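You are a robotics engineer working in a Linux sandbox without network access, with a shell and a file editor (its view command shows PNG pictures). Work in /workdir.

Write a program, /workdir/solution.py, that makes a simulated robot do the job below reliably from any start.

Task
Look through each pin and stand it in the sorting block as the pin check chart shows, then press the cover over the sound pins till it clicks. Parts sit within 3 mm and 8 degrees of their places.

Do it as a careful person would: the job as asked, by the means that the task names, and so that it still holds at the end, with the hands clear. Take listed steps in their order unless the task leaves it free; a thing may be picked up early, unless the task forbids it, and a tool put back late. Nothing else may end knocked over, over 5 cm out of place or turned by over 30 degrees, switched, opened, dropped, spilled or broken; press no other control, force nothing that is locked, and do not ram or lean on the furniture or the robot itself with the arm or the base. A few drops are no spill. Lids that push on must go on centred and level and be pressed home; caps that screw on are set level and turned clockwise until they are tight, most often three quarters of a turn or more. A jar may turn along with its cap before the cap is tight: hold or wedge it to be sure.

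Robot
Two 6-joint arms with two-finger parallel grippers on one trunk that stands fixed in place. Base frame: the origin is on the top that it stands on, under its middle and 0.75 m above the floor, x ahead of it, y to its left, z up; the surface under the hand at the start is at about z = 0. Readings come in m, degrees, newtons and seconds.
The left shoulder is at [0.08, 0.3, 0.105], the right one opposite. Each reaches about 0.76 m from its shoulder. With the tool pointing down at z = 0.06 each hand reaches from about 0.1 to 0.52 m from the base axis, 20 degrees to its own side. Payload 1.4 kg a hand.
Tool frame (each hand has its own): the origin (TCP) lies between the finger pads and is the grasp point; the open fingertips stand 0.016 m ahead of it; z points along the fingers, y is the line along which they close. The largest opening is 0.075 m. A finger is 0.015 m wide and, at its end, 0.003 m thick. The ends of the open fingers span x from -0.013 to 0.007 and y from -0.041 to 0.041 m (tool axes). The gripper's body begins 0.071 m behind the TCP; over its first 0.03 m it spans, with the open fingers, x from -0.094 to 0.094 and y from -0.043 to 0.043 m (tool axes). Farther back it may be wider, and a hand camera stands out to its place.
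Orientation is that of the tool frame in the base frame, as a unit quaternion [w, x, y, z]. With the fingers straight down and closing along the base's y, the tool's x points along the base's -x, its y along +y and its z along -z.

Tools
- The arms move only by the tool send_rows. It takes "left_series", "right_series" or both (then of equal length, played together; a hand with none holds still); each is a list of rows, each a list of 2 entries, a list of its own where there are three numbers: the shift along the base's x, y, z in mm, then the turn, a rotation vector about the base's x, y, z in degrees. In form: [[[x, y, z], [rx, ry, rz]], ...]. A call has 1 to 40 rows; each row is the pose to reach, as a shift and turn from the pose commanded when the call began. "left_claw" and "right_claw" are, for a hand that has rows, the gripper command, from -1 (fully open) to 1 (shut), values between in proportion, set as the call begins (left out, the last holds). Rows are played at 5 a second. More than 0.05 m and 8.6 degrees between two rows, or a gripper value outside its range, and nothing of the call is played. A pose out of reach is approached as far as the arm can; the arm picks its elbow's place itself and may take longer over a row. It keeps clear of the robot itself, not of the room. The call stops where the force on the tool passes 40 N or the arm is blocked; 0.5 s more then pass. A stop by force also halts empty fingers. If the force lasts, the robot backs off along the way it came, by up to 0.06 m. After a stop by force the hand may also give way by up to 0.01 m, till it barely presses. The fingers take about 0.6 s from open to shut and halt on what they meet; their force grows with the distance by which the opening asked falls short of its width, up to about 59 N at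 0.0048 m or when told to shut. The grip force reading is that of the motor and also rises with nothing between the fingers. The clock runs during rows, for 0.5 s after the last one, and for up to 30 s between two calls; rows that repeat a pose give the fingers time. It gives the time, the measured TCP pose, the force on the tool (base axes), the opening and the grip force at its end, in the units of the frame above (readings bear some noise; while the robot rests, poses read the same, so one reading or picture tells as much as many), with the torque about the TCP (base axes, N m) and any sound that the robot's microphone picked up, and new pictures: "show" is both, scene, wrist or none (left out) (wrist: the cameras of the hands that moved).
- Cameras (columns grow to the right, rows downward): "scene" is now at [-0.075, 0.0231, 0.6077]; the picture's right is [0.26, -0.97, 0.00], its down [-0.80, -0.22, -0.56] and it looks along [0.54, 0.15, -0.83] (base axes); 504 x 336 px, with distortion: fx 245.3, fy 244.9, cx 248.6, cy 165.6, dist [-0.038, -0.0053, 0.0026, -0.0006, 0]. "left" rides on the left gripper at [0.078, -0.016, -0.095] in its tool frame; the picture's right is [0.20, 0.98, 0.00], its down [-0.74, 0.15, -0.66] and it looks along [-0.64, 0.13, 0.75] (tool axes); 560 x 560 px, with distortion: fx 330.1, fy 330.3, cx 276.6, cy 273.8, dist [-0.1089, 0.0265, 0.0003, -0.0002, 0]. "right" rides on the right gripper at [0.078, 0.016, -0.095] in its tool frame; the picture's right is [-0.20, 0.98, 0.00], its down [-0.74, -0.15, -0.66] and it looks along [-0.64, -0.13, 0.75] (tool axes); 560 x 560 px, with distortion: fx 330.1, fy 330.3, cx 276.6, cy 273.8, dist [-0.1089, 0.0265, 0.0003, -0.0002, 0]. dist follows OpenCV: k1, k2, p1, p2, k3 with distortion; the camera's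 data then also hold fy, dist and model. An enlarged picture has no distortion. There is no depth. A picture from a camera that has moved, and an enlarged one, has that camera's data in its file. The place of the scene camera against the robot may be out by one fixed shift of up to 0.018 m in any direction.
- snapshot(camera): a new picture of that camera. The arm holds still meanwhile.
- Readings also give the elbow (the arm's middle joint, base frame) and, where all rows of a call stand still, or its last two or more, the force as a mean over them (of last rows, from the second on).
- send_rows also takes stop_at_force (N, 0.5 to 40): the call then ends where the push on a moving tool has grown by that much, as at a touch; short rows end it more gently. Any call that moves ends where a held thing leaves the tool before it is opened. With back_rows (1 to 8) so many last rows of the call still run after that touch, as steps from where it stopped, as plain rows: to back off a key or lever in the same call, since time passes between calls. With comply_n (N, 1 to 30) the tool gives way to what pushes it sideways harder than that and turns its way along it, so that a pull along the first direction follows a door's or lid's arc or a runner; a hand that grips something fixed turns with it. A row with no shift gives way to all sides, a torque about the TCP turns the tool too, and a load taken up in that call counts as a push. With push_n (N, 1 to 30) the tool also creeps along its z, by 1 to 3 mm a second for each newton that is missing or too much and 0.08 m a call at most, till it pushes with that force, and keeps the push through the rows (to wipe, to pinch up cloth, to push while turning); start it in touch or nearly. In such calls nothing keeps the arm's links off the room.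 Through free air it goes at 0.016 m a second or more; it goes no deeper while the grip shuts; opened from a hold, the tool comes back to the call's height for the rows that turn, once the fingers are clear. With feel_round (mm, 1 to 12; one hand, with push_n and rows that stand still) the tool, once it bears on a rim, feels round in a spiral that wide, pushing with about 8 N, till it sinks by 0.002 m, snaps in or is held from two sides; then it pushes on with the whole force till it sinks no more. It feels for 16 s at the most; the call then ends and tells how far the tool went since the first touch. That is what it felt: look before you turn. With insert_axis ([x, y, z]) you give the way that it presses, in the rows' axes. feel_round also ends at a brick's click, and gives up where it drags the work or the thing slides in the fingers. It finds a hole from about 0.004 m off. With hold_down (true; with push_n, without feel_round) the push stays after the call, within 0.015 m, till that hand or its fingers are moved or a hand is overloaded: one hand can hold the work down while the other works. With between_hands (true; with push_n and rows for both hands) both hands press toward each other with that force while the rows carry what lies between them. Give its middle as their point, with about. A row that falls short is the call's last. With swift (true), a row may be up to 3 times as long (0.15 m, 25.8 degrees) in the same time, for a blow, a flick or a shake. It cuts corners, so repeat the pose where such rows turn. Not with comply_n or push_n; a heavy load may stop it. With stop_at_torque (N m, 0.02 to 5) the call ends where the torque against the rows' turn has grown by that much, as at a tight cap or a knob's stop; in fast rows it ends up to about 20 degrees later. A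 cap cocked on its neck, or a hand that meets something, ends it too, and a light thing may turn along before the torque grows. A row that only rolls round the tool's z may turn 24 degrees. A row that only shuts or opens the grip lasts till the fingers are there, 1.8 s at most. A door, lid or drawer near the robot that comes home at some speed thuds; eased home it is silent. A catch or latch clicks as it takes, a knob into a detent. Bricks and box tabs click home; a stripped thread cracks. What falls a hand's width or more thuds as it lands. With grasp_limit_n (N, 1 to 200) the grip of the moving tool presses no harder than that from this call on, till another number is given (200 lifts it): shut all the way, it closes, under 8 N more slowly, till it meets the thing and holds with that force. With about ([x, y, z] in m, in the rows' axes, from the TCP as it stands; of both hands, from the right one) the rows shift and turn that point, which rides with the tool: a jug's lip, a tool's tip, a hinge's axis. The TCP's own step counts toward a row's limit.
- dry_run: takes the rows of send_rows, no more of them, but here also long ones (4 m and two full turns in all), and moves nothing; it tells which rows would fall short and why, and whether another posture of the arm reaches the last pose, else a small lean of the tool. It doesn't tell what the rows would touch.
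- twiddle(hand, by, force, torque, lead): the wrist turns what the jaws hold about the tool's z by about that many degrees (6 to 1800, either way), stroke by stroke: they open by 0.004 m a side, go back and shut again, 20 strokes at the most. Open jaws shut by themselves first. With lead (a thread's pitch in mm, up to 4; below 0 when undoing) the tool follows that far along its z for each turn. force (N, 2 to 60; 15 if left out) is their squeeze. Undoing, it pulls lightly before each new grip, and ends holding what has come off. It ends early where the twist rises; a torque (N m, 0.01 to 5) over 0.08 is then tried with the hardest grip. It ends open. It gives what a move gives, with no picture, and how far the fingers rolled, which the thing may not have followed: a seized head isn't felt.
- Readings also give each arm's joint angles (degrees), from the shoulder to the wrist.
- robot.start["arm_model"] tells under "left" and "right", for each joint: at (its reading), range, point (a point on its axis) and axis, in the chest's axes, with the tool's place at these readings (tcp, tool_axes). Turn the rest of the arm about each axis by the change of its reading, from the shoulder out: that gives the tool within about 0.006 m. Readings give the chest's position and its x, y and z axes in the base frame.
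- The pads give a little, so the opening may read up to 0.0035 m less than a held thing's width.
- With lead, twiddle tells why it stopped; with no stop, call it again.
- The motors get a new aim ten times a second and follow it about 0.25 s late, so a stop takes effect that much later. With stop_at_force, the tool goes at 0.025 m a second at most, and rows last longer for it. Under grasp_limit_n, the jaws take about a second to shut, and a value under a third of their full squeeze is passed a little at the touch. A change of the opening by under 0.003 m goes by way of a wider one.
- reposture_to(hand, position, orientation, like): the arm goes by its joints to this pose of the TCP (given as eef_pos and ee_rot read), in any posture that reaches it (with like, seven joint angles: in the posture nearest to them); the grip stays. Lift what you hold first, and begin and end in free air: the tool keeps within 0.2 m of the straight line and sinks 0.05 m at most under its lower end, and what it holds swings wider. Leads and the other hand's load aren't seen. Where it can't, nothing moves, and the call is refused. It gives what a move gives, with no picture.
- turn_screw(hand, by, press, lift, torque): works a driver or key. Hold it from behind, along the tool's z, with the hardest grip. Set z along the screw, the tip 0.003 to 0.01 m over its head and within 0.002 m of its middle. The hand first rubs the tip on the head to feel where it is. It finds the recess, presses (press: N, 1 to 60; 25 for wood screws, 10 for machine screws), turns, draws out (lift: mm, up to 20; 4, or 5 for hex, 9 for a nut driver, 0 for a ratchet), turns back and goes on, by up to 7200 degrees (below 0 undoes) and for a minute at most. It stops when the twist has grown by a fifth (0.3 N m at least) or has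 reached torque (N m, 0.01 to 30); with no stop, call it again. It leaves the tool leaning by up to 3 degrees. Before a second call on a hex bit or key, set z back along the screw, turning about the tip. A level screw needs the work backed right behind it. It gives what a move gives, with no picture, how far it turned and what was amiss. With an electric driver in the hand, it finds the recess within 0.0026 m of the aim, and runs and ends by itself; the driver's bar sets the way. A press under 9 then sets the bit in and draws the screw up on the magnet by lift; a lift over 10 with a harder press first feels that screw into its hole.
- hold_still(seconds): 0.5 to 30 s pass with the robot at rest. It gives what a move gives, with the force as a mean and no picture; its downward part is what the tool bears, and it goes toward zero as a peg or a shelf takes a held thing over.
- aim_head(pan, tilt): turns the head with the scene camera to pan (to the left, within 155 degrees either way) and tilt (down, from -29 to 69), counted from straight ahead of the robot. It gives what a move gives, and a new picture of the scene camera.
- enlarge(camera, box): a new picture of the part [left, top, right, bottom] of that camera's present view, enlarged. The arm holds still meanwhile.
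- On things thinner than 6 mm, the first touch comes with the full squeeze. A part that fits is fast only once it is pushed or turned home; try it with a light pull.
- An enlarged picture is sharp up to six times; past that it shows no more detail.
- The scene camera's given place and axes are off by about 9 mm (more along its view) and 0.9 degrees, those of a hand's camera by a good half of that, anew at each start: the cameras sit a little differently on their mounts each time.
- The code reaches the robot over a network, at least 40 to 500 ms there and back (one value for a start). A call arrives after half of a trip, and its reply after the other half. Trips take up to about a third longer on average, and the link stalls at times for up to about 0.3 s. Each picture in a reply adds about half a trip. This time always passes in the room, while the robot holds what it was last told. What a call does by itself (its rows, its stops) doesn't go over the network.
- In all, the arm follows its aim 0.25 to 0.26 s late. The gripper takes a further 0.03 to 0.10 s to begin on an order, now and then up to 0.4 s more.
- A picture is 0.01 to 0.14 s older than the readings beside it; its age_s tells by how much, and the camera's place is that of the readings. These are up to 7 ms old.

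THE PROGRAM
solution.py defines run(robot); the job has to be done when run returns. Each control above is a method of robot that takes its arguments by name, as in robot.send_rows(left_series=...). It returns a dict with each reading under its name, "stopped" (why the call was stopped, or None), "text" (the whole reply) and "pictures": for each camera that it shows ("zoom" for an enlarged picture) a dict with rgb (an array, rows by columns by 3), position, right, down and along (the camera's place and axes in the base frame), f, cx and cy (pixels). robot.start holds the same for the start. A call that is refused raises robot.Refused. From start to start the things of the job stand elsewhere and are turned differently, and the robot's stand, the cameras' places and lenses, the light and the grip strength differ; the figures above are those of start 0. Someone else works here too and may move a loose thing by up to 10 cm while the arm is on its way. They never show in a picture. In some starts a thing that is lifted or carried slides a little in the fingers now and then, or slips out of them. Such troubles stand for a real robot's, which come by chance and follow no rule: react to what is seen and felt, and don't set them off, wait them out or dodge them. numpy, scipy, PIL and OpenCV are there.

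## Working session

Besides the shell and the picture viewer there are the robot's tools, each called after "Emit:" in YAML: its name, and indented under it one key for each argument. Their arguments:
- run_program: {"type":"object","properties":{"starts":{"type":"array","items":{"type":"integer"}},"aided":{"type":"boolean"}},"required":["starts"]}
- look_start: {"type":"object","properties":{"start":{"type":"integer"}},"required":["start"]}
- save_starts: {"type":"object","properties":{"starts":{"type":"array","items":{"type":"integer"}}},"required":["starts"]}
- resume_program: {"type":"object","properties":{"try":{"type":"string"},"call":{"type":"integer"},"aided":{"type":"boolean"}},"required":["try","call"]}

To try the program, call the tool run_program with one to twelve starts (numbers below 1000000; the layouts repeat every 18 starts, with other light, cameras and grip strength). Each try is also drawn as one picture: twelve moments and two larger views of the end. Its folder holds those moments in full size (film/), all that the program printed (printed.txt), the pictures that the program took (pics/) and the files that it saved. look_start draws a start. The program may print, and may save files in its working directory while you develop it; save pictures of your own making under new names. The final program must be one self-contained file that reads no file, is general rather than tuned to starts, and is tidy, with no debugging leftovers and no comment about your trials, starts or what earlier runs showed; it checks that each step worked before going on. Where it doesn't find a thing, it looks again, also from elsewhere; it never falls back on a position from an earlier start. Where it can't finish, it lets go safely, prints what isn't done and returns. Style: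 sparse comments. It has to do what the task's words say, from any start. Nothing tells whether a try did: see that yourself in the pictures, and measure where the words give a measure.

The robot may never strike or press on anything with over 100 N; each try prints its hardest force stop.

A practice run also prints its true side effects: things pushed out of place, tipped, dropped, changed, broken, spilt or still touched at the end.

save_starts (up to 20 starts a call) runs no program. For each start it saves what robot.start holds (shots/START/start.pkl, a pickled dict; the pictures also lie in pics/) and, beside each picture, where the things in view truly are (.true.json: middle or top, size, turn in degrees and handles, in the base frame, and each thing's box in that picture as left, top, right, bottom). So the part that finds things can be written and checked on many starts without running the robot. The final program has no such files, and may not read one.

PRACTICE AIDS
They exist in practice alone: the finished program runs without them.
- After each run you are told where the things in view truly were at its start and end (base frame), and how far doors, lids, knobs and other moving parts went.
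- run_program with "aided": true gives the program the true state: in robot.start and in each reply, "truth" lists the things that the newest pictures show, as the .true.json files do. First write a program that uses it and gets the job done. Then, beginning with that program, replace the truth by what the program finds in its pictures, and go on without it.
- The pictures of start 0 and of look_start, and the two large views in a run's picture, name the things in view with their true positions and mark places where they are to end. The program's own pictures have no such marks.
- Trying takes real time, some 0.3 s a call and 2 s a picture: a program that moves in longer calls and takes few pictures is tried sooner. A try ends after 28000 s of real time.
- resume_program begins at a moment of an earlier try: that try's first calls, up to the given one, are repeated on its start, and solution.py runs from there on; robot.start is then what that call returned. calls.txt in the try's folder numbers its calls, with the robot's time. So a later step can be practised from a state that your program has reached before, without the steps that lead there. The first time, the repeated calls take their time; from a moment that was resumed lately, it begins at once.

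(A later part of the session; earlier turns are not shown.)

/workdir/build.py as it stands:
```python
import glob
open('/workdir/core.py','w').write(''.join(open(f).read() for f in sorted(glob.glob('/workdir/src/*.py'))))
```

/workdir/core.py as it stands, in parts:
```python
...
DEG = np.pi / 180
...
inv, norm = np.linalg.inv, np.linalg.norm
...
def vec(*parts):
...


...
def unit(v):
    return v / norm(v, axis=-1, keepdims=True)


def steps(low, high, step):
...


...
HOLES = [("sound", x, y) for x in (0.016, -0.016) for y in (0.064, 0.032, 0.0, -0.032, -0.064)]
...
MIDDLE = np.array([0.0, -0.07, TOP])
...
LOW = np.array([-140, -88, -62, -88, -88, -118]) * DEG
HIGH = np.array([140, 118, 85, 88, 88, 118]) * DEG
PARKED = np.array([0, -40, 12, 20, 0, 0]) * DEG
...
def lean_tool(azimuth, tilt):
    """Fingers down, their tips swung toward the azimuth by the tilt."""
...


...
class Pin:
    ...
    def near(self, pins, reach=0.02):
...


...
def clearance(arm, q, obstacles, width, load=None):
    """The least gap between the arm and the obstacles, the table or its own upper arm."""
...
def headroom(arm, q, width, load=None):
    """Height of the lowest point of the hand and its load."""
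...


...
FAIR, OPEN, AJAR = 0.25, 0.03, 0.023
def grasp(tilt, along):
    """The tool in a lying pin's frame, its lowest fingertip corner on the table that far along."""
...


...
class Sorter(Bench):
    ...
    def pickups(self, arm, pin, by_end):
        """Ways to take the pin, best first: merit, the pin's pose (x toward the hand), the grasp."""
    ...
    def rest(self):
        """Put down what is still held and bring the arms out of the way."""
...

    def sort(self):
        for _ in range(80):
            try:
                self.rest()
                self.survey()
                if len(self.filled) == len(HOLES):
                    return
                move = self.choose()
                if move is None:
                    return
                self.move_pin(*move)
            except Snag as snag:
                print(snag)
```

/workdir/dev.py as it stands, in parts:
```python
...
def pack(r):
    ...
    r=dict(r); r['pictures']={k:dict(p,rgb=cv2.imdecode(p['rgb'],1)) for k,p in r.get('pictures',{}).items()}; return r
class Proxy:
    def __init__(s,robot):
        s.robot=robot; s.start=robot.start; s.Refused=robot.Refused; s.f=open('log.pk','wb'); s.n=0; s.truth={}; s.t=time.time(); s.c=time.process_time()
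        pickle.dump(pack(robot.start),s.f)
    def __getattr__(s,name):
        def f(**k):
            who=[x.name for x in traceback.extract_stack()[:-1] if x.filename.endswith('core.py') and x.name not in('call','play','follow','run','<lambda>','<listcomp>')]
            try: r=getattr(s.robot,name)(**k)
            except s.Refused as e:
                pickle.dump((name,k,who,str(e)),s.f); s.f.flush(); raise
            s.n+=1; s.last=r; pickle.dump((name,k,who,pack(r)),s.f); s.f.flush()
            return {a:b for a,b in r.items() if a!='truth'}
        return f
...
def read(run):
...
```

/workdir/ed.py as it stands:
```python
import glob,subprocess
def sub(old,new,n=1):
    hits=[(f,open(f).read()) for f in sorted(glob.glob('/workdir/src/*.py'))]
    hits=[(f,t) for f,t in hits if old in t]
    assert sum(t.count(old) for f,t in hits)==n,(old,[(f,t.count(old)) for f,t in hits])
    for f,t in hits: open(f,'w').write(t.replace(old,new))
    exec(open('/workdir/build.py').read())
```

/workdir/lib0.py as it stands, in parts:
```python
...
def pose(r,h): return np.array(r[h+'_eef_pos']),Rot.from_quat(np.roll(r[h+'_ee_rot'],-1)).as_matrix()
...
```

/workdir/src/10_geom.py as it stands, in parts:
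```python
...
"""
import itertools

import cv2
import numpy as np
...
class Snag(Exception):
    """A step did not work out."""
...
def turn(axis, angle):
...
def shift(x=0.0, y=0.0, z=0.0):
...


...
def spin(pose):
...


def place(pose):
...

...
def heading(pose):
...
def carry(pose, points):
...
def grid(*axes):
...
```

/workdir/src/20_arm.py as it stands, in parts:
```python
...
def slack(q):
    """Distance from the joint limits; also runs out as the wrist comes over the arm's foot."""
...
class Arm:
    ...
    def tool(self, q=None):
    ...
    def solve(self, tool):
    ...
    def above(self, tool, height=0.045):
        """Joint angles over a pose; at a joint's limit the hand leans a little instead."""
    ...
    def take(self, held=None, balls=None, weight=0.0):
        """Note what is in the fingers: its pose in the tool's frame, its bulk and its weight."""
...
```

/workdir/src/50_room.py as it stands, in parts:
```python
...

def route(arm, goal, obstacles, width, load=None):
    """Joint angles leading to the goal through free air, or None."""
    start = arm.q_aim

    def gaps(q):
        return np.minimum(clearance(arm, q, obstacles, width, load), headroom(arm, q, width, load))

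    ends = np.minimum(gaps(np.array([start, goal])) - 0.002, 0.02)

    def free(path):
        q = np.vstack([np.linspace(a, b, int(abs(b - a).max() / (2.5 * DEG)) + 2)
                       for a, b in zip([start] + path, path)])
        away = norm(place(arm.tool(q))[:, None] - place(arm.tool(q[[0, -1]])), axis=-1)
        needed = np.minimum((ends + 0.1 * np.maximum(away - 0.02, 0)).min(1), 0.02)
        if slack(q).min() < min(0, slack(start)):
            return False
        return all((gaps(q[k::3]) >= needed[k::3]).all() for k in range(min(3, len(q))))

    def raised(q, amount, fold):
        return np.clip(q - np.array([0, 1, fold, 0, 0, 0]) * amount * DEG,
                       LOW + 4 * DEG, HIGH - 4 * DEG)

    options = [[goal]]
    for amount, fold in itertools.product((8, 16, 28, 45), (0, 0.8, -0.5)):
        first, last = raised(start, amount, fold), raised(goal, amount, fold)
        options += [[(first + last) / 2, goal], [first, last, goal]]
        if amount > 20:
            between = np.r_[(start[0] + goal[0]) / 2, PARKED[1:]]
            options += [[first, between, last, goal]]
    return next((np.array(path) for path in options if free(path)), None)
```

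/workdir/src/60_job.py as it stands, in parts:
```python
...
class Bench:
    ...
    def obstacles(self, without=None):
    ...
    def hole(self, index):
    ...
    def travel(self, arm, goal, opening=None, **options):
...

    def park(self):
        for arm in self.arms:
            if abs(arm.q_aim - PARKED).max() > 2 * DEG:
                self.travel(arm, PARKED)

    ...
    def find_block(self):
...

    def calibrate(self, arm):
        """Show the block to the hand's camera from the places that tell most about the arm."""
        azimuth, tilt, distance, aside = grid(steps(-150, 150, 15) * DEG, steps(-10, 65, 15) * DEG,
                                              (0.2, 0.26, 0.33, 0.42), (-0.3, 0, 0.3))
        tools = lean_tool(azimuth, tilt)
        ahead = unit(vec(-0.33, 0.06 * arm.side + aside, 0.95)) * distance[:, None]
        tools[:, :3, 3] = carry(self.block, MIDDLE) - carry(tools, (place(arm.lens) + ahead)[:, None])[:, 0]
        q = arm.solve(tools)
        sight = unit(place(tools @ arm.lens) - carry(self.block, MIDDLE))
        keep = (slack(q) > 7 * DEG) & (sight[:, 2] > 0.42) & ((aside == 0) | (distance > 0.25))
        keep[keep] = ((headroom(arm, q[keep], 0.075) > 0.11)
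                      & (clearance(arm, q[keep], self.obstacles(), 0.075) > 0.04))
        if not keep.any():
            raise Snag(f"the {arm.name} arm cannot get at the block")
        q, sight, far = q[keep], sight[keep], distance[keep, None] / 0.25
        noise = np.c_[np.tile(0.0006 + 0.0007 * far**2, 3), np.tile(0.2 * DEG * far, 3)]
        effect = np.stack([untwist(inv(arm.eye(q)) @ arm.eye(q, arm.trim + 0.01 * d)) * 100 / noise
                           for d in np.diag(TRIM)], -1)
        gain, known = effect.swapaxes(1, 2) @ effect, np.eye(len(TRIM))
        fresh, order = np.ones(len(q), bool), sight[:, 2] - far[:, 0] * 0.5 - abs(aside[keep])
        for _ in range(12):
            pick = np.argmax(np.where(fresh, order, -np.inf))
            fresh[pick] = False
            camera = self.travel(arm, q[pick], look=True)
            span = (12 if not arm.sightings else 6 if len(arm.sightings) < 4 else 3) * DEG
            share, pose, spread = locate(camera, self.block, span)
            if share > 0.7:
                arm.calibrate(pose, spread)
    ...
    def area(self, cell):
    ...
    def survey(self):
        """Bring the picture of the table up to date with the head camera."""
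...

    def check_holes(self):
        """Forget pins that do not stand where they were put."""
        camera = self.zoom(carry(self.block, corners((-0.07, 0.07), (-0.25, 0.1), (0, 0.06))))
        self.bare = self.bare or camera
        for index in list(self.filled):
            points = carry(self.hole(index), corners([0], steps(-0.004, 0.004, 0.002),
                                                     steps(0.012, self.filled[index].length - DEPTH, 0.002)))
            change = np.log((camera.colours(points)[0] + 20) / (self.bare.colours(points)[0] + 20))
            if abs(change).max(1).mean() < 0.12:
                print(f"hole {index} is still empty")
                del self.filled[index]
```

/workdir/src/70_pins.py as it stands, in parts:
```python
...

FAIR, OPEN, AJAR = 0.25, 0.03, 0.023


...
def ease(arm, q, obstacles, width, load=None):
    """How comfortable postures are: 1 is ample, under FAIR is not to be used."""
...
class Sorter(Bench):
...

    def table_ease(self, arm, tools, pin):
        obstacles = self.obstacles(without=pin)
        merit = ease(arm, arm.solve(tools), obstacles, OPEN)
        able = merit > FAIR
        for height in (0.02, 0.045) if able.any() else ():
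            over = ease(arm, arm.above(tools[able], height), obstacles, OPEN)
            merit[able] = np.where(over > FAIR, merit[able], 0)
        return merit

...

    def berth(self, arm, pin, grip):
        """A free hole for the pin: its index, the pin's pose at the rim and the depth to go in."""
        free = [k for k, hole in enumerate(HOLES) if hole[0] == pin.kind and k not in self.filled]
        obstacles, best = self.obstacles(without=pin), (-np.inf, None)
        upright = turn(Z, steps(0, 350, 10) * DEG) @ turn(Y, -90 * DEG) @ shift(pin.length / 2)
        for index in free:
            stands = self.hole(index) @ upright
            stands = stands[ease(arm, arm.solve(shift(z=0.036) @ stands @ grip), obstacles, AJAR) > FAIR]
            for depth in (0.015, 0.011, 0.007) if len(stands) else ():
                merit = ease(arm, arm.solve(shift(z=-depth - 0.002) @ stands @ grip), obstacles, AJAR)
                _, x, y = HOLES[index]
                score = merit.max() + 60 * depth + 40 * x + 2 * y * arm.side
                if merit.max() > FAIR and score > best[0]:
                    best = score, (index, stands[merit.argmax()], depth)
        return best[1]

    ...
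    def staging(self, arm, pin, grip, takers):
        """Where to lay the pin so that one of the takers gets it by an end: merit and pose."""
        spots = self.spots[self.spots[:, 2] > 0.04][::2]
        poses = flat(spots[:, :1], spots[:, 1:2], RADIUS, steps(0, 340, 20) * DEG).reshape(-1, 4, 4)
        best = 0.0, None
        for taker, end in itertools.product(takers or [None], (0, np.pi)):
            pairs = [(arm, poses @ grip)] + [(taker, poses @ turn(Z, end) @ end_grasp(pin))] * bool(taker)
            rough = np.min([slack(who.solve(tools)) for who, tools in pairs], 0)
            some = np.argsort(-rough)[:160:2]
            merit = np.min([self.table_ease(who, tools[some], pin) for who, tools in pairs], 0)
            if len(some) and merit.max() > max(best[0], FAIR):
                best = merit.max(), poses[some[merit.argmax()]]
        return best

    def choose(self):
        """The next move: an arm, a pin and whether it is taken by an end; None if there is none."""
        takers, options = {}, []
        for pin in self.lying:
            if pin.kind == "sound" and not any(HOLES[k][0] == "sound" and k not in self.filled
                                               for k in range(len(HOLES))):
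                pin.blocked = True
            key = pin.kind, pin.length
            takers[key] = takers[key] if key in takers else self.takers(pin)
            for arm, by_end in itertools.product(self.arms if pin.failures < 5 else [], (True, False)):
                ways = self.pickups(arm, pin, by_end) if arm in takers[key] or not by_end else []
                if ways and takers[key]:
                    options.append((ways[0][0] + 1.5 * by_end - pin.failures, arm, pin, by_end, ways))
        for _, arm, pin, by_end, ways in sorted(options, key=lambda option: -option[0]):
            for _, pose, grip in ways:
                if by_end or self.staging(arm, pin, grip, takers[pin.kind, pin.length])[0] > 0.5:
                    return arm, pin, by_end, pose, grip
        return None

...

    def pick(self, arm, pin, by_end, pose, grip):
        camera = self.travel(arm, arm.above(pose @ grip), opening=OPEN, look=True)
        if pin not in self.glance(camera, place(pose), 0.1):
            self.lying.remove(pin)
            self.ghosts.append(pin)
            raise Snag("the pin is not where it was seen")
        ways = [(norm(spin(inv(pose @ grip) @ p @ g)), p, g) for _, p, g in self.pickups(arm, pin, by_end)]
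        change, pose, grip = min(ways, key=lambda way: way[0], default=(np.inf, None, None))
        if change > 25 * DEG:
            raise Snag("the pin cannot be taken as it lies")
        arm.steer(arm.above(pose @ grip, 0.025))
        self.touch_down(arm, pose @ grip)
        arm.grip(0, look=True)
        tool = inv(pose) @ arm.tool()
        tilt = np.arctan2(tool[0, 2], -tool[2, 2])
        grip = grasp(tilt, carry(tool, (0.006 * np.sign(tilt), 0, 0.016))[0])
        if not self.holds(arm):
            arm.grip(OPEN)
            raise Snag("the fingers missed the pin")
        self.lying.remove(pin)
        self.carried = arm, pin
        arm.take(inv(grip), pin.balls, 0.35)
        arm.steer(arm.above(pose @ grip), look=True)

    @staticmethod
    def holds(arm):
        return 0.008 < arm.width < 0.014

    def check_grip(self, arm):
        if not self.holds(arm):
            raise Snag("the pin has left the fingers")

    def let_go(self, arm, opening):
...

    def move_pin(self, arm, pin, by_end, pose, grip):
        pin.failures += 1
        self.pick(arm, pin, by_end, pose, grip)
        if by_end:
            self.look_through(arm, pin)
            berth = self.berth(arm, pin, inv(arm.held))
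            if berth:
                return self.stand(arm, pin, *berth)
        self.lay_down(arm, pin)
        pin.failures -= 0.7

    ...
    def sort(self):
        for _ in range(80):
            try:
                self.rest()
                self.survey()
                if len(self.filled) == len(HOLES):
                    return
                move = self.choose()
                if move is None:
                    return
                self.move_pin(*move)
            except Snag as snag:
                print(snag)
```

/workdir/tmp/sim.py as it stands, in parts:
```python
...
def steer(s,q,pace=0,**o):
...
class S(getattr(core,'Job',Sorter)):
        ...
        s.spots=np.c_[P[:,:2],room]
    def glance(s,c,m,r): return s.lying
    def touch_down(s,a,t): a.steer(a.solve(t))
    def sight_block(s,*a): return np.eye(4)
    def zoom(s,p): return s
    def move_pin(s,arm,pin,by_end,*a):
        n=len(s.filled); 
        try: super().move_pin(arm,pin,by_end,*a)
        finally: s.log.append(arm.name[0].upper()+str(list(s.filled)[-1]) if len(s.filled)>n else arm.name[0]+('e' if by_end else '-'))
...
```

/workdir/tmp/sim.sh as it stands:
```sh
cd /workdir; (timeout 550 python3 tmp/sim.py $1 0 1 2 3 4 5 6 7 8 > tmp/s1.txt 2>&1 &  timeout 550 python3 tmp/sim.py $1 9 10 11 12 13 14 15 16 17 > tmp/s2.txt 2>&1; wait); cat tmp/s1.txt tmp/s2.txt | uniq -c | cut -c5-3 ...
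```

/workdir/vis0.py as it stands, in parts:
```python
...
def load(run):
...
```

```bash
cd /workdir; python3 - <<'EOF'
from ed import sub
sub('''        pose = inv(self.sight_block(arm, camera, pin)) @ pose
''','''        pose, held = inv(self.sight_block(arm, camera, pin)) @ pose, arm.held
''')
sub("pose @ shift(0, *aside) @ inv(arm.held)","pose @ shift(0, *aside) @ inv(held)")
sub("return carry(inv(pose) @ arm.tool() @ arm.held, (-pin","return carry(inv(pose) @ arm.tool() @ held, (-pin")
EOF
sed -i 's/| uniq -c |/| grep -v "^ *[~^]\\|nix\/store" | uniq -c |/; s/head -70/head -50/' tmp/sim.sh; bash tmp/sim.sh 0
```

```text
  1 no free way for the right arm
  1 0 15 R14 R4 R3 R2 R11 L0 L1 L10 L5 L6 l- re R9 l- L7 r- R13 l- L8 l- L12 [7] [] 37
  1 no free way for the right arm
  1 1 15 L10 R4 re L0 L1 L2 R13 L3 R14 l- L5 r- L11 l- L12 r- L6 r- R9 r- R8 r- L7 [11, 7, 7] [] 43
  5 no free way for the right arm
  1 2 13 R14 R4 L0 R3 R11 L10 L1 r- R13 l- L2 l- L5 l- L6 r- R9 r- R8 r- r- r- r- r- [7] [('hollow', array([0.16, 0.3 ]), 167), ('rusty', array([0.47, 0.08]), 37)] 45
  1 no free way for the right arm
  1 3 14 L0 L1 L2 L3 R4 R9 re R11 R13 R10 R12 r- R8 r- R7 l- R6 r- R14 [7] [('hollow', array([ 0.14, -0.31]), -12)] 33
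 12 no free way for the left arm
  1 4 15 L10 L0 R11 R14 R4 L1 r- R3 l- R2 l- le le l- le le r- R9 le L12 r- le le l- R8 l- L13 le le le le L5 le L6 L7 [7] [] 67
  1 5 15 R11 R4 L0 L10 L1 R3 R13 L2 R9 R8 r- R14 r- R7 l- L5 r- R12 r- R6 [7] [] 31
  1 no free way for the right arm
  1 6 14 L0 re L1 L10 L2 L3 R14 R4 r- L12 r- L5 r- R11 l- L6 L7 r- R9 l- R13 [7] [('hollow', array([ 0.14, -0.29]), 43)] 43
  5 no free way for the left arm
  1 7 13 le L0 R14 L1 L2 L3 L4 R9 R13 le r- R8 l- L12 l- L5 r- R11 r- R7 le le le [7] [('blocked', array([0.13, 0.11]), -5), ('hollow', array([ 0.14, -0.25]), 11)] 34
  1 8 15 L0 L10 L1 L2 R4 R3 l- L5 l- L6 r- L11 l- L7 r- R9 r- R14 l- L12 r- R8 r- L13 [7] [] 44
  1 9 15 L0 L10 R4 L1 L3 R2 r- R11 r- L5 l- L6 l- L8 r- R14 r- R13 r- R9 l- L12 r- L7 [7] [] 45
  1 no free way for the right arm
  1 10 15 L0 L10 R11 L1 L2 R4 re R3 R9 r- L12 l- L5 l- L13 r- R8 R14 r- R7 r- L6 [7] [] 41
  1 11 15 R4 R14 L10 R3 R11 L0 R2 l- L1 L5 r- L6 l- R9 l- L12 r- L13 r- L7 r- R8 [7] [] 42
  1 12 14 R4 L0 L1 R11 L2 L3 R14 L5 R9 L10 r- L6 r- L12 l- L7 r- L13 [7] [('hollow', array([ 0.43, -0.06]), -21)] 30
  2 no free way for the left arm
  3 no free way for the right arm
  3 no free way for the left arm
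  1 13 14 L0 L10 R4 R11 L1 L2 R13 R14 r- le le r- R3 r- R9 r- R8 l- L12 l- L5 l- re re re le R7 le le [7] [('hollow', array([0.16, 0.07]), 160)] 47
  1 14 15 R11 L0 L1 R4 L2 L3 L5 L10 L6 r- R14 r- L7 r- R13 l- L12 r- L8 r- R9 [7] [] 33
  1 no free way for the left arm
  1 15 15 L0 R4 R11 L1 L2 R13 L10 L3 L5 L6 r- L14 r- le L7 r- L12 r- L8 r- L9 [7] [] 34
  1 no free way for the right arm
  1 16 14 re R11 L0 R14 R4 L10 R3 r- L12 l- L13 l- L1 r- R2 r- R9 r- R8 l- L5 l- L6 [7] [('hollow', array([0.17, 0.25]), 163)] 46
  5 no free way for the left arm
  1 17 14 L0 R14 le L1 L2 L3 R4 R9 R8 R7 le l- L5 l- L6 r- R11 r- R13 r- L12 le le le [7] [('blocked', array([0.13, 0.12]), 2)] 35
```

```bash
cd /workdir; cat > tmp/d1.py <<'EOF'
import sys; sys.path.insert(0,'/workdir/tmp')
from sim import *
np.set_printoptions(precision=0,suppress=True,linewidth=170)
for k in range(18):
    s=S(k,0); T=[t['centre'][:2] for f in glob.glob(f'/workdir/shots/{k}/pics/*.true.json') for t in json.load(open(f))['things']]
    allp=s.lying
    for p in allp:
        s.lying=[p]
        if not any(s.pickups(a,p,e) for a in s.arms for e in (0,1)):
            print(k,'real' if list(place(p.pose)[:2]) in T else 'synth',place(p.pose)*1000,round(heading(p.pose)/DEG))
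            for a in s.arms:
              for end in (0,np.pi):
                q=a.solve(p.pose@turn(Z,end)@grasp(np.array([-35,-28,-15,-1,15,30,45,55])*DEG,0)); sl=slack(q)
                if sl.max()>-.1: print('   ',a.name,sl/DEG,clearance(a,np.nan_to_num(q),s.obstacles(p),OPEN)*1000)
EOF
python3 tmp/d1.py
```

```text
2 real [156. 297.   6.] 167
    left [ -4.  -8. -10. -43. -51. -56. -58. -59.] [-71. -73. -57. -52. -40. -17.  10. -16.]
    left [ 20.  23.  26.  16.   7.  -3. -11. -40.] [ -7. -17. -39. -52. -58. -54. -48. -58.]
3 real [ 144. -313.    6.] -12
    right [ 20.  23.  24.  14.   5.  -6. -41. -58.] [-21. -18. -33. -36. -41. -49. -56. -68.]
6 real [ 145. -294.    6.] 43
    left [  1. -57. -57. -57. -57. -57. -57. -57.] [ -1.  15.  30.  28.  13.  -3. -17. -24.]
    left [-57. -57. -57. -57. -57. -57. -57.  20.] [-27. -23. -14.  -1.  12.  30.  41. -24.]
    right [ 22.  24.  22.  13.   5.  -2.  -8. -33.] [-18. -24. -27. -21. -19. -45. -53. -51.]
    right [  5.   2.  -2.  -1. -24. -40. -49. -53.] [-51. -54. -54. -53. -49. -38. -20. -32.]
7 real [ 138. -253.    6.] 11
    right [ 20.  23.  25.  15.   6.  -4.  -8. -35.] [ -9.  -2. -10. -17. -21. -27. -37. -53.]
16 real [166. 254.   6.] 163
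    left [ 18.  22.  28.  21.  12.   1.  -9. -12.] [ -9.  -0. -11. -28. -45. -45. -52. -57.]
```

```bash
cd /workdir; cat > tmp/d1.py <<'EOF'
import sys; sys.path.insert(0,'/workdir/tmp')
from sim import *
np.set_printoptions(precision=0,suppress=True,linewidth=170)
for k,xy in ((2,(.156,.297)),(3,(.144,-.313)),(6,(.145,-.294)),(7,(.138,-.253)),(16,(.166,.254)),(12,(.43,-.06)),(2,(.47,.08))):
    s=S(k,0); p=Pin(shift(*xy,0)).near(s.lying); print(k,place(p.pose)*1000,round(heading(p.pose)/DEG))
    if k!=12 and xy[0]<.4: s.lying=[p]
    for leans in ([0],[-12,12]):
      for skews in ([0],[-15,15],[-30,30]):
        B=[]
        for a in s.arms:
            end,skew,lean,tilt,al=grid([0,180],skews,leans,[-39,-35,-28,-15,-1,15,30,45,55],[-.012,0,.012])
            q=a.solve(p.pose@turn(Z,end*DEG)@shift(al)@turn(Z,skew*DEG)@turn(X,lean*DEG)@grasp(tilt*DEG,0)); sl=slack(q)/DEG; c=clearance(a,np.nan_to_num(q),s.obstacles(p),OPEN)*1000
            i=np.minimum(sl,c).argmax(); B.append((round(min(sl[i],c[i])),a.name[0],np.array([sl[i],c[i],skew[i],lean[i],tilt[i],al[i]*1000])))
        print('  ',max(B,key=lambda b:b[0]))
EOF
python3 tmp/d1.py
```

```text
2 [156. 297.   6.] 167
   (2, 'l', array([ 19.,   2.,   0.,   0., -35.,  12.]))
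   (5, 'l', array([ 19.,   5.,  15.,   0., -35.,  12.]))
   (10, 'l', array([ 23.,  10.,  30.,   0., -28.,  12.]))
   (0, 'l', array([ 22.,   0.,   0.,  12., -28.,  12.]))
   (9, 'l', array([ 21.,   9.,  15.,  12., -28.,  12.]))
   (19, 'l', array([ 26.,  19.,  30.,  12., -15.,  12.]))
3 [ 144. -313.    6.] -12
   (-12, 'r', array([ 23., -12.,   0.,   0., -28.,  12.]))
   (-3, 'r', array([ 21.,  -3., -15.,   0., -35.,   0.]))
   (13, 'r', array([ 24.,  13., -30.,   0., -28.,  12.]))
   (-7, 'r', array([ 27.,  -7.,   0., -12., -15.,  12.]))
   (0, 'r', array([ 19.,   0., -15., -12.,  -1.,  12.]))
   (14, 'r', array([ 20.,  14., -30., -12.,  -1.,  12.]))
6 [ 145. -294.    6.] 43
   (-1, 'l', array([  1.,  -1.,   0.,   0., -35.,   0.]))
   (-5, 'l', array([ 29.,  -5.,  15.,   0.,  45., -12.]))
   (2, 'r', array([ 20.,   2.,  30.,   0., -15.,  12.]))
   (2, 'r', array([ 22.,   2.,   0.,  12., -28.,  12.]))
   (10, 'r', array([ 25.,  10.,  15.,  12., -15.,  12.]))
   (11, 'l', array([ 30.,  11.,  30., -12.,  45., -12.]))
7 [ 138. -253.    6.] 11
   (-2, 'r', array([ 23.,  -2.,   0.,   0., -28.,   0.]))
   (9, 'r', array([ 26.,   9., -15.,   0., -15.,  12.]))
   (19, 'r', array([ 24.,  19., -30.,   0., -15.,  12.]))
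   (10, 'r', array([ 26.,  10.,   0., -12., -15.,   0.]))
   (20, 'r', array([ 21.,  20., -15., -12.,  -1.,  12.]))
   (13, 'r', array([ 21.,  13., -30., -12.,  -1.,  12.]))
16 [166. 254.   6.] 163
   (0, 'l', array([ 22.,  -0.,   0.,   0., -28.,   0.]))
   (12, 'l', array([ 28.,  12.,  15.,   0., -15.,  12.]))
   (23, 'l', array([ 29.,  23.,  30.,   0., -15.,   0.]))
   (7, 'l', array([ 27.,   7.,   0.,  12., -15.,   0.]))
   (19, 'l', array([26., 19., 15., 12., -1., 12.]))
   (24, 'l', array([24., 29., 30., 12., -1.,  0.]))
12 [434. -64.   6.] -21
   (12, 'l', array([ 50.,  12.,   0.,   0.,  30., -12.]))
   (16, 'l', array([ 44.,  16.,  15.,   0.,  30., -12.]))
   (21, 'r', array([ 24.,  21., -30.,   0.,  -1.,  12.]))
   (19, 'l', array([ 58.,  19.,   0., -12.,  30., -12.]))
   (23, 'l', array([ 35.,  23.,  15., -12.,  15., -12.]))
   (21, 'l', array([ 50.,  21., -30., -12.,  30., -12.]))
2 [473.  85.   6.] 37
   (19, 'r', array([ 34.,  19.,   0.,   0.,  30., -12.]))
   (22, 'l', array([ 46.,  22., -15.,   0.,  30., -12.]))
   (21, 'l', array([ 55.,  21., -30.,   0.,  30.,   0.]))
   (21, 'r', array([ 24.,  21.,   0., -12.,  30.,   0.]))
   (24, 'l', array([ 62.,  24., -15., -12.,  30., -12.]))
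   (32, 'l', array([33., 32., 30., 12., 15.,  0.]))
```

```bash
cd /workdir; python3 - <<'EOF'
from ed import sub
t=open('src/70_pins.py').read()
a=t.index("    def table_ease"); b=t.index("    def berth")
t=t[:a]+'''    def table_ease(self, arm, tools, opening, without=None):
        obstacles = self.obstacles(without)
        merit = ease(arm, arm.solve(tools), obstacles, opening)
        for height in (0.02, 0.045):
            able = merit > FAIR
            if able.any():
                over = ease(arm, arm.above(tools[able], height), obstacles, opening)
                merit[able] = np.where(over > FAIR, merit[able], 0)
        return merit

    def pickups(self, arm, pin, by_end):
        """Ways to take the pin, best first. Askew jaws turn the pin into line as they shut."""
        if by_end:
            end, tilt, skew, along = grid([0, 180], [-32, -29], [0], [pin.length / 2 - 0.008])
        else:
            end, tilt, skew, along = grid([0, 180], [-34, -26, -15, -1, 15, 30, 45],
                                          [0, -18, 18, -35, 35], [0, -0.01, 0.01])
        grips, opening = grasp(tilt * DEG, along), OPEN if by_end else WIDE
        tools = pin.pose @ turn(Z, end * DEG) @ shift(along) @ turn(Z, skew * DEG) @ grasp(tilt * DEG, 0)
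        merit = self.table_ease(arm, tools, opening)
        score = merit - 0.012 * abs(skew) - (0.003 * tilt if by_end else 0.002 * abs(tilt) + 10 * abs(along))
        return [Pickup(score[k], arm, pin, by_end, tools[k], grips[k], opening)
                for k in np.argsort(-score) if merit[k] > FAIR]

'''+t[b:]
t=t.replace("self.table_ease(who, tools[some], pin)","self.table_ease(who, tools[some], OPEN, pin)")
a=t.index("    def choose"); b=t.index("    def touch_down")
t=t[:a]+'''    def choose(self):
        """The next pickup: by an end if it can be, else to lay the pin somewhere better."""
        if all(k in self.filled for k, hole in enumerate(HOLES) if hole[0] == "sound"):
            for pin in self.lying:
                pin.blocked = True
        takers = {kind: self.takers(pin) for kind, pin in {p.kind: p for p in self.lying}.items()}
        for limit, by_end in itertools.product((0.4, 1.4, 2.4, 4.4), (True, False)):
            options = [self.pickups(arm, pin, by_end) for pin in self.lying for arm in self.arms
                       if pin.failures < limit and takers[pin.kind] and (arm in takers[pin.kind] or not by_end)]
            for ways in sorted(filter(None, options), key=lambda ways: -ways[0].score):
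                for way in ways[:4]:
                    if by_end or self.staging(way.arm, way.pin, way.grip, takers[way.pin.kind])[0] > 0.5:
                        return way
        return None

'''+t[b:]
a=t.index("    def pick(self"); b=t.index("    @staticmethod")
t=t[:a]+'''    def pick(self, plan):
        arm, pin = plan.arm, plan.pin
        camera = self.travel(arm, arm.above(plan.tool), opening=plan.opening, look=True)
        if pin not in self.glance(camera, place(pin.pose), 0.1):
            self.lying.remove(pin)
            self.ghosts.append(pin)
            raise Snag("the pin is not where it was seen")
        way = next((way for way in self.pickups(arm, pin, plan.by_end)
                    if norm(spin(inv(plan.tool) @ way.tool)) < 22 * DEG), None)
        if way is None:
            raise Snag("the pin cannot be taken as it lies")
        arm.steer(arm.above(way.tool, 0.025))
        self.touch_down(arm, way.tool)
        arm.grip(0, look=True)
        if not self.holds(arm):
            arm.grip(way.opening)
            raise Snag("the fingers missed the pin")
        tool = way.grip @ inv(way.tool) @ arm.tool()
        tilt = np.arctan2(tool[0, 2], -tool[2, 2])
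        grip = grasp(tilt, carry(tool, (0.006 * np.sign(tilt), 0, 0.016))[0])
        self.lying.remove(pin)
        self.carried = arm, pin
        arm.take(inv(grip), pin.balls, 0.35)
        arm.steer(arm.above(way.tool), look=True)

'''+t[b:]
t=t.replace('''    def move_pin(self, arm, pin, by_end, pose, grip):
        pin.failures += 1
        self.pick(arm, pin, by_end, pose, grip)
        if by_end:''','''    def move_pin(self, plan):
        arm, pin = plan.arm, plan.pin
        pin.failures += 1
        self.pick(plan)
        if plan.by_end:''').replace("self.move_pin(*move)","self.move_pin(move)")
t=t.replace("FAIR, OPEN, AJAR = 0.25, 0.03, 0.023\n",'FAIR, AJAR, OPEN, WIDE = 0.25, 0.023, 0.03, 0.04\nPickup = namedtuple("Pickup", "score arm pin by_end tool grip opening")\n')
open('src/70_pins.py','w').write(t)
sub("import itertools\n","import itertools\nfrom collections import namedtuple\n")
t=open('tmp/sim.py').read()
t=t.replace("def move_pin(s,arm,pin,by_end,*a):\n        n=len(s.filled); ","def move_pin(s,plan):\n        n=len(s.filled); arm,by_end=plan.arm,plan.by_end").replace("super().move_pin(arm,pin,by_end,*a)","super().move_pin(plan)")
t=t.replace("    def glance(",'''    def travel(s,a,g,**k):
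        try: return super().travel(a,g,**k)
        except Snag:
            import traceback; q=np.linspace(a.q_aim,g,9); w=max(a.width,k.get('opening') or 0)
            print(traceback.extract_stack()[-2].name,np.round(a.q_aim/DEG),np.round(g/DEG),(clearance(a,q,s.obstacles(),w,a.load)*1000).round(),(headroom(a,q,w,a.load)*1000).round()); raise
    def glance(''')
open('tmp/sim.py','w').write(t)
EOF
(python3 tmp/sim.py 0 4 0 > tmp/s1.txt 2>&1 & python3 tmp/sim.py 0 13 2 > tmp/s2.txt 2>&1; wait); cat tmp/s1.txt tmp/s2.txt | grep -v "^no free" | uniq | cut -c1-250 | head -30
```

```text
4 15 L0 L10 R11 R14 R4 L1 r- R13 R3 r- R2 l- L5 l- L6 l- L7 l- L8 r- R9 l- L12 [7] [] 50
0 15 R14 R4 R3 R2 R11 L0 L1 L10 L5 L6 l- L7 r- R13 l- L8 l- L9 l- L12 [11] [] 40
pick [  0. -40.  12.  20.   0.  -0.] [-101.  -15.   54.   46.   32.  101.] [235. 206. 182. 165. 146.  97.  44.  15.  19.] [343. 294. 256. 229. 190. 142. 101.  69.  45.]
13 14 L0 L10 R4 R11 L1 L2 R13 R14 r- le r- R3 r- R9 r- R8 l- L12 l- L5 l- L6 le le le le [7] [('hollow', array([0.16, 0.07]), 160)] 50
pick [  0. -40.  12.  20.   0.  -0.] [ 44.  49. -38.  49.  -3.   6.] [235. 237. 235.  65.  29.  17.  -5.  -3.  14.] [343. 335. 320. 297. 268. 232. 184. 116.  45.]
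2 14 L0 R14 R4 R3 R11 L10 L1 l- L2 l- L5 l- L6 r- R13 r- R9 r- r- R8 l- L7 r- r- r- r- [11] [('rusty', array([0.47, 0.08]), 37)] 55
```

```bash
cd /workdir; python3 - <<'EOF'
t=open('src/50_room.py').read()
a=t.index("def route(")
t=t[:a]+'''def route(arm, goal, obstacles, width, load=None):
    """Joint angles leading to the goal through free air, or None."""
    start = arm.q_aim
    ends = np.array([start, goal])

    def gaps(q):
        return np.minimum(clearance(arm, q, obstacles, width, load), headroom(arm, q, width, load))

    def safe(q):
        away = norm(place(arm.tool(q))[:, None] - place(arm.tool(ends)), axis=-1)
        needed = np.minimum((tight + 0.1 * np.maximum(away - 0.02, 0)).min(1), 0.02)
        return (gaps(q) >= needed) & (slack(q) >= min(DEG, slack(ends).min() - 0.1 * DEG))

    def free(*path):
        q = np.vstack([np.linspace(a, b, int(abs(b - a).max() / (2.5 * DEG)) + 4)
                       for a, b in zip(path, path[1:])])
        return all(safe(q[k::4]).all() for k in range(4))

    def raised(q, amount, fold):
        return np.clip(q - np.array([0, 1, fold, 0, 0, 0]) * amount * DEG,
                       LOW + 4 * DEG, HIGH - 4 * DEG)

    def outlets(end, other):
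        """Postures that can be reached straight from one end, nearest to the other end first."""
        q = end + np.random.default_rng(0).normal(size=(400, 6)) * (20, 20, 20, 20, 12, 12) * DEG
        q = q[safe(q) & (slack(q) > 4 * DEG) & (gaps(q) > 0.025)]
        q = q[np.argsort(norm(q - end, axis=1) + norm(q - other, axis=1))[:60]]
        return list(itertools.islice((via for via in q if free(end, via)), 6))

    def options():
        yield []
        for amount, fold in itertools.product((8, 16, 28, 45), (0, 0.8, -0.5)):
            first, last = raised(start, amount, fold), raised(goal, amount, fold)
            yield from ([(first + last) / 2], [first, last])
        pairs = list(itertools.product([start] + outlets(start, goal), [goal] + outlets(goal, start)))
        yield from ([first, last] for first, last in pairs)
        yield from ([first, np.r_[(first[0] + last[0]) / 2, PARKED[1:]], last] for first, last in pairs)
        yield from ([first, PARKED, last] for first, last in pairs)

    tight = np.minimum(gaps(ends) - 0.002, 0.02)
    return next((np.array(via + [goal]) for via in options() if free(start, *via, goal)), None)
'''
open('src/50_room.py','w').write(t)
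exec(open('build.py').read())
EOF
bash tmp/sim.sh 0
```

```text
  1 0 15 R14 R4 R3 R2 R11 L0 L1 L10 L5 L6 l- L7 r- R13 l- L8 l- L9 l- L12 [11] [] 54
  1 1 15 R14 R4 L10 L0 L1 R13 L2 L3 l- L5 l- R12 r- R9 r- R11 r- R8 r- R7 r- L6 [11] [] 65
  1 2 15 L0 R14 R4 R3 R11 L10 L1 l- L2 l- L5 l- L6 r- R13 r- R9 r- R12 r- R8 l- L7 [11] [] 62
  1 3 15 L0 R4 R13 L1 L2 L3 R9 R11 R12 R10 r- R8 r- R7 r- R14 l- L5 r- R6 [11, 11] [] 54
  1 4 15 L0 L10 R11 R14 R4 L1 r- R13 R3 r- R2 l- L5 l- L6 l- L7 l- L8 r- R9 l- L12 [7] [] 72
  1 5 15 L0 R4 R11 L10 L1 R3 R13 L2 R9 R8 r- R14 l- L5 r- R7 r- R12 r- R6 [11] [] 54
  1 6 14 L0 R4 L1 L10 L2 L3 R14 l- L5 l- L6 r- R13 r- R9 r- R8 r- R11 l- R12 [7] [('hollow', array([ 0.14, -0.29]), 43)] 55
  1 7 15 L10 L0 L1 R14 L2 L3 L4 R9 R13 l- L12 r- R8 l- L5 r- R7 r- R11 r- R6 [7] [] 50
  1 8 15 L0 L10 L1 L2 R4 R3 l- L5 r- R11 l- L6 r- R14 l- L7 r- R9 r- R8 l- L12 r- R13 [11] [] 57
  1 9 15 L0 L10 R4 L1 L3 R2 l- L5 r- R11 l- L6 r- R14 r- R9 R13 r- R7 l- L12 r- L8 [11, 7] [] 74
  1 10 15 R11 L0 L10 L1 L2 R4 R3 R9 l- L5 l- L12 r- R14 R8 r- R7 r- L13 r- L6 [11] [] 63
  1 11 15 R4 R14 L10 R3 R11 L0 R2 l- L1 L5 l- L6 r- R9 l- R13 r- R12 r- L7 r- R8 [7] [] 60
  1 12 15 L0 L1 R4 R11 L2 L3 R14 L5 R9 L10 l- R8 r- R7 r- R13 r- L12 r- R6 [7] [] 54
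  1 13 15 L0 L10 R4 R11 L1 L2 R13 R14 r- L3 r- R9 r- R8 r- R7 l- L12 l- L5 l- L6 [7] [] 67
  1 14 15 R11 L0 L1 R4 L2 L3 L5 L10 L6 r- R14 r- R9 r- L12 r- L13 r- R8 r- L7 [11] [] 56
  1 15 15 R4 R11 L0 L1 L2 R13 L10 L3 L5 L6 r- R14 r- L12 r- L7 r- L8 r- L9 [11] [] 45
  1 16 15 R4 R11 L0 R14 R3 L10 l- L12 l- L1 r- R2 r- R13 r- R9 r- R8 l- L5 l- L6 l- L7 [7] [] 62
  1 17 15 R14 L0 L10 L1 L2 L3 L4 R9 R8 R7 R6 l- L5 r- R11 r- L12 l- L13 [11] [] 39
```

```bash
cd /workdir; python3 - <<'EOF'
from ed import sub
t=open('src/60_job.py').read()
a=t.index("    def calibrate(self, arm)"); b=t.index("        noise = np.c_")
t=t[:a]+'''    def viewpoints(self, arm, point, distances, asides):
        """Free postures in which the hand's camera sees the point: steepness, distance, offset."""
        azimuth, tilt, distance, aside = grid(steps(-180, 165, 15) * DEG, steps(-25, 65, 15) * DEG,
                                              distances, asides)
        tools = lean_tool(azimuth, tilt)
        ahead = unit(vec(-0.33, 0.06 * arm.side + aside, 0.95)) * distance[:, None]
        tools[:, :3, 3] = point - carry(tools, (place(arm.lens) + ahead)[:, None])[:, 0]
        q, steep = arm.solve(tools), unit(place(tools @ arm.lens) - point)[:, 2]
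        keep = (slack(q) > 7 * DEG) & (steep > 0.42) & ((aside == 0) | (distance > 0.25))
        if keep.any():
            keep[keep] = ((headroom(arm, q[keep], 0.075) > point[2] + 0.08)
                          & (clearance(arm, q[keep], self.obstacles(), 0.075) > 0.04))
        return q[keep], steep[keep], distance[keep], aside[keep]

    def calibrate(self, arm):
        """Show the block to the hand's camera from the places that tell most about the arm."""
        q, steep, distance, aside = self.viewpoints(arm, carry(self.block, MIDDLE),
                                                    (0.2, 0.26, 0.33, 0.42), (-0.3, 0, 0.3))
        if not len(q):
            raise Snag(f"the {arm.name} arm cannot get at the block")
        far = distance[:, None] / 0.25
'''+t[b:]
t=t.replace("sight[:, 2] - far[:, 0] * 0.5 - abs(aside[keep])","steep - 2 * distance - abs(aside)")
t=t.replace('''    def check_holes(self):''','''    def scan(self, distance):
        """Search the table with the hand cameras, first where the head sees least."""
        self.ghosts = []
        xs, ys = self.area(0.003)
        points = vec(*grid(np.linspace(xs[0] + 0.06, xs[-1] - 0.06, 3), steps(ys[0] + 0.08, ys[-1] - 0.08, 0.15)), 0)
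        hidden = [min(norm(point - place(arm.base)) for arm in self.arms) for point in points]
        count = len(self.lying)
        for point in points[np.argsort(hidden)]:
            arm = self.arms[int(point[1] < 0)]
            q, steep, _, _ = self.viewpoints(arm, point, [distance], [0])
            if len(q):
                self.park(but=arm)
                self.glance(self.travel(arm, q[np.argmax(steep - 0.1 * norm(q - arm.q, axis=1))], look=True), point, 0.15)
            if count < len(self.lying) >= len(HOLES) - len(self.filled):
                return

    def check_holes(self):''')
t=t.replace('''    def park(self):
        for arm in self.arms:
            if abs(''','''    def park(self, but=None):
        for arm in self.arms:
            if arm is not but and abs(''')
open('src/60_job.py','w').write(t)
t=open('src/70_pins.py').read()
a=t.index("    def sort(self)")
t=t[:a]+'''    def sort(self):
        searches = [0.24, 0.3, 0.2, 0.24]
        for _ in range(90):
            try:
                self.rest()
                self.survey()
                if len(self.filled) == len(HOLES):
                    return
                plan = self.choose()
                if plan:
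                    self.move_pin(plan)
                elif searches:
                    self.scan(searches.pop(0))
                else:
                    break
            except Snag as snag:
                print(snag)
        raise Snag(f"{len(HOLES) - len(self.filled)} pins are not sorted")
'''
open('src/70_pins.py','w').write(t)
open('src/80_cover.py','w').write('''

# ---------------------------------------------------------------- the cover

class Job(Sorter):
    def work(self):
        self.park()
        self.find_block()
        self.survey()
        for arm in self.arms:
            self.calibrate(arm)
            self.park()
        self.sort()
''')
exec(open('build.py').read())
t=open('dev.py').read()
t=t.replace("s.n+=1; s.last=r; pickle.dump((name,k,who,pack(r)),s.f)","s.n+=1; s.last=r; pickle.dump((name,k,who,dict(pack(r),snap=snap(s.job))),s.f)")
t=t.replace("class Proxy:\n",'''def snap(j):
    if j is None: return None
    return dict(block=j.block,head=None if j.head is None else j.head.pose,cover=j.cover,filled={k:(p.kind,p.length) for k,p in j.filled.items()},lying=[(p.pose,p.kind,p.sure,p.failures) for p in j.lying],carried=j.carried and (j.carried[0].name,j.carried[1].kind,j.carried[1].length),arms=[(a.trim,a.held,a.aim) for a in j.arms])
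class Proxy:
    job=None
''')
t=t.replace("if x.filename.endswith('core.py') and x.name not in('call','play','follow','run','<lambda>','<listcomp>')","if x.filename.endswith('core.py') and x.name not in('call','play','follow','run','<lambda>','<listcomp>','work','sort','move_pin')")
open('dev.py','w').write(t)
EOF
cat > solution.py <<'EOF'
import os; os.environ['OMP_NUM_THREADS']='1'
import sys,time; sys.path.insert(0,'/workdir')
import dev,core
from core import *
def run(robot):
    cv2.setNumThreads(1); p=dev.Proxy(robot); core.print=lambda *a: print(p.n,*a)
    j=p.job=Job(p)
    o=j.move_pin
    def mp(plan):
        if len(j.filled)>=6 or p.n>330: raise KeyboardInterrupt
        o(plan)
    j.move_pin=mp
    try: j.work()
    except KeyboardInterrupt: pass
    print('real',time.time()-p.t,'cpu',time.process_time()-p.c,'calls',p.n,list(j.filled))
EOF
```

```text
(no output)
```

Emit:
run_program:
  starts: [0]
  aided: true

```text
start 0: the program ran to its end; ended at 403 s after 153 calls; force stops 0; side effects: none; picture: runs/014_start0/film.png
truly, at the start (base frame, m): hollow pin middle [0.173, 0.244, 0.006], turned -64.0 degrees; blocked pin middle [0.159, 0.308, 0.006], turned -72.0 degrees; hollow pin middle [0.212, 0.361, 0.006], turned 95.0 degrees; hollow pin middle [0.252, 0.319, 0.006], turned -70.0 degrees; rusty pin middle [0.356, 0.258, 0.006], turned -105.0 degrees; hollow pin middle [0.281, 0.266, 0.006], turned 104.0 degrees; hollow pin middle [0.324, 0.367, 0.006], turned -111.0 degrees; hollow pin middle [0.368, 0.419, 0.006], turned -80.0 degrees; hollow pin middle [0.125, -0.178, 0.006], turned -119.0 degrees; short pin middle [0.252, -0.266, 0.006], turned 130.0 degrees; hollow pin middle [0.173, -0.224, 0.006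], turned -85.0 degrees; blocked pin middle [0.185, -0.309, 0.006], turned -82.0 degrees; hollow pin middle [0.42, -0.151, 0.006], turned 98.0 degrees; rusty pin middle [0.431, -0.246, 0.006], turned -59.0 degrees; hollow pin middle [0.268, -0.314, 0.006], turned 82.0 degrees; dust cover middle [0.437, 0.1, 0.038], turned 54.0 degrees
truly, at the end (base frame, m): hollow pin middle [0.306, 0.179, 0.034], turned -103.0 degrees; blocked pin middle [0.159, 0.308, 0.006], turned -72.0 degrees; hollow pin middle [0.306, 0.147, 0.034], turned 176.0 degrees; hollow pin middle [0.252, 0.319, 0.006], turned -70.0 degrees; rusty pin middle [0.356, 0.258, 0.006], turned -105.0 degrees; hollow pin middle [0.281, 0.266, 0.006], turned 104.0 degrees; hollow pin middle [0.324, 0.367, 0.006], turned -111.0 degrees; hollow pin middle [0.368, 0.419, 0.006], turned -80.0 degrees; hollow pin middle [0.306, 0.083, 0.034], turned -125.0 degrees; short pin middle [0.256, -0.018, 0.029], turned -176.0 degrees; hollow pin middle [0.306, 0.051, 0.034], turned -178.0 degrees; blocked pin middle [0.185, -0.309, 0.006], turned -82.0 degrees; hollow pin middle [0.42, -0.151, 0.006], turned 98.0 degrees; rusty pin middle [0.431, -0.246, 0.006], turned -59.0 degrees; hollow pin middle [0.306, 0.115, 0.034], turned 60.0 degrees; dust cover middle [0.437, 0.1, 0.038], turned 54.0 degrees
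real 623.9692404270172 cpu 59.445725022 calls 153 [14, 4, 3, 2, 0, 1]
```

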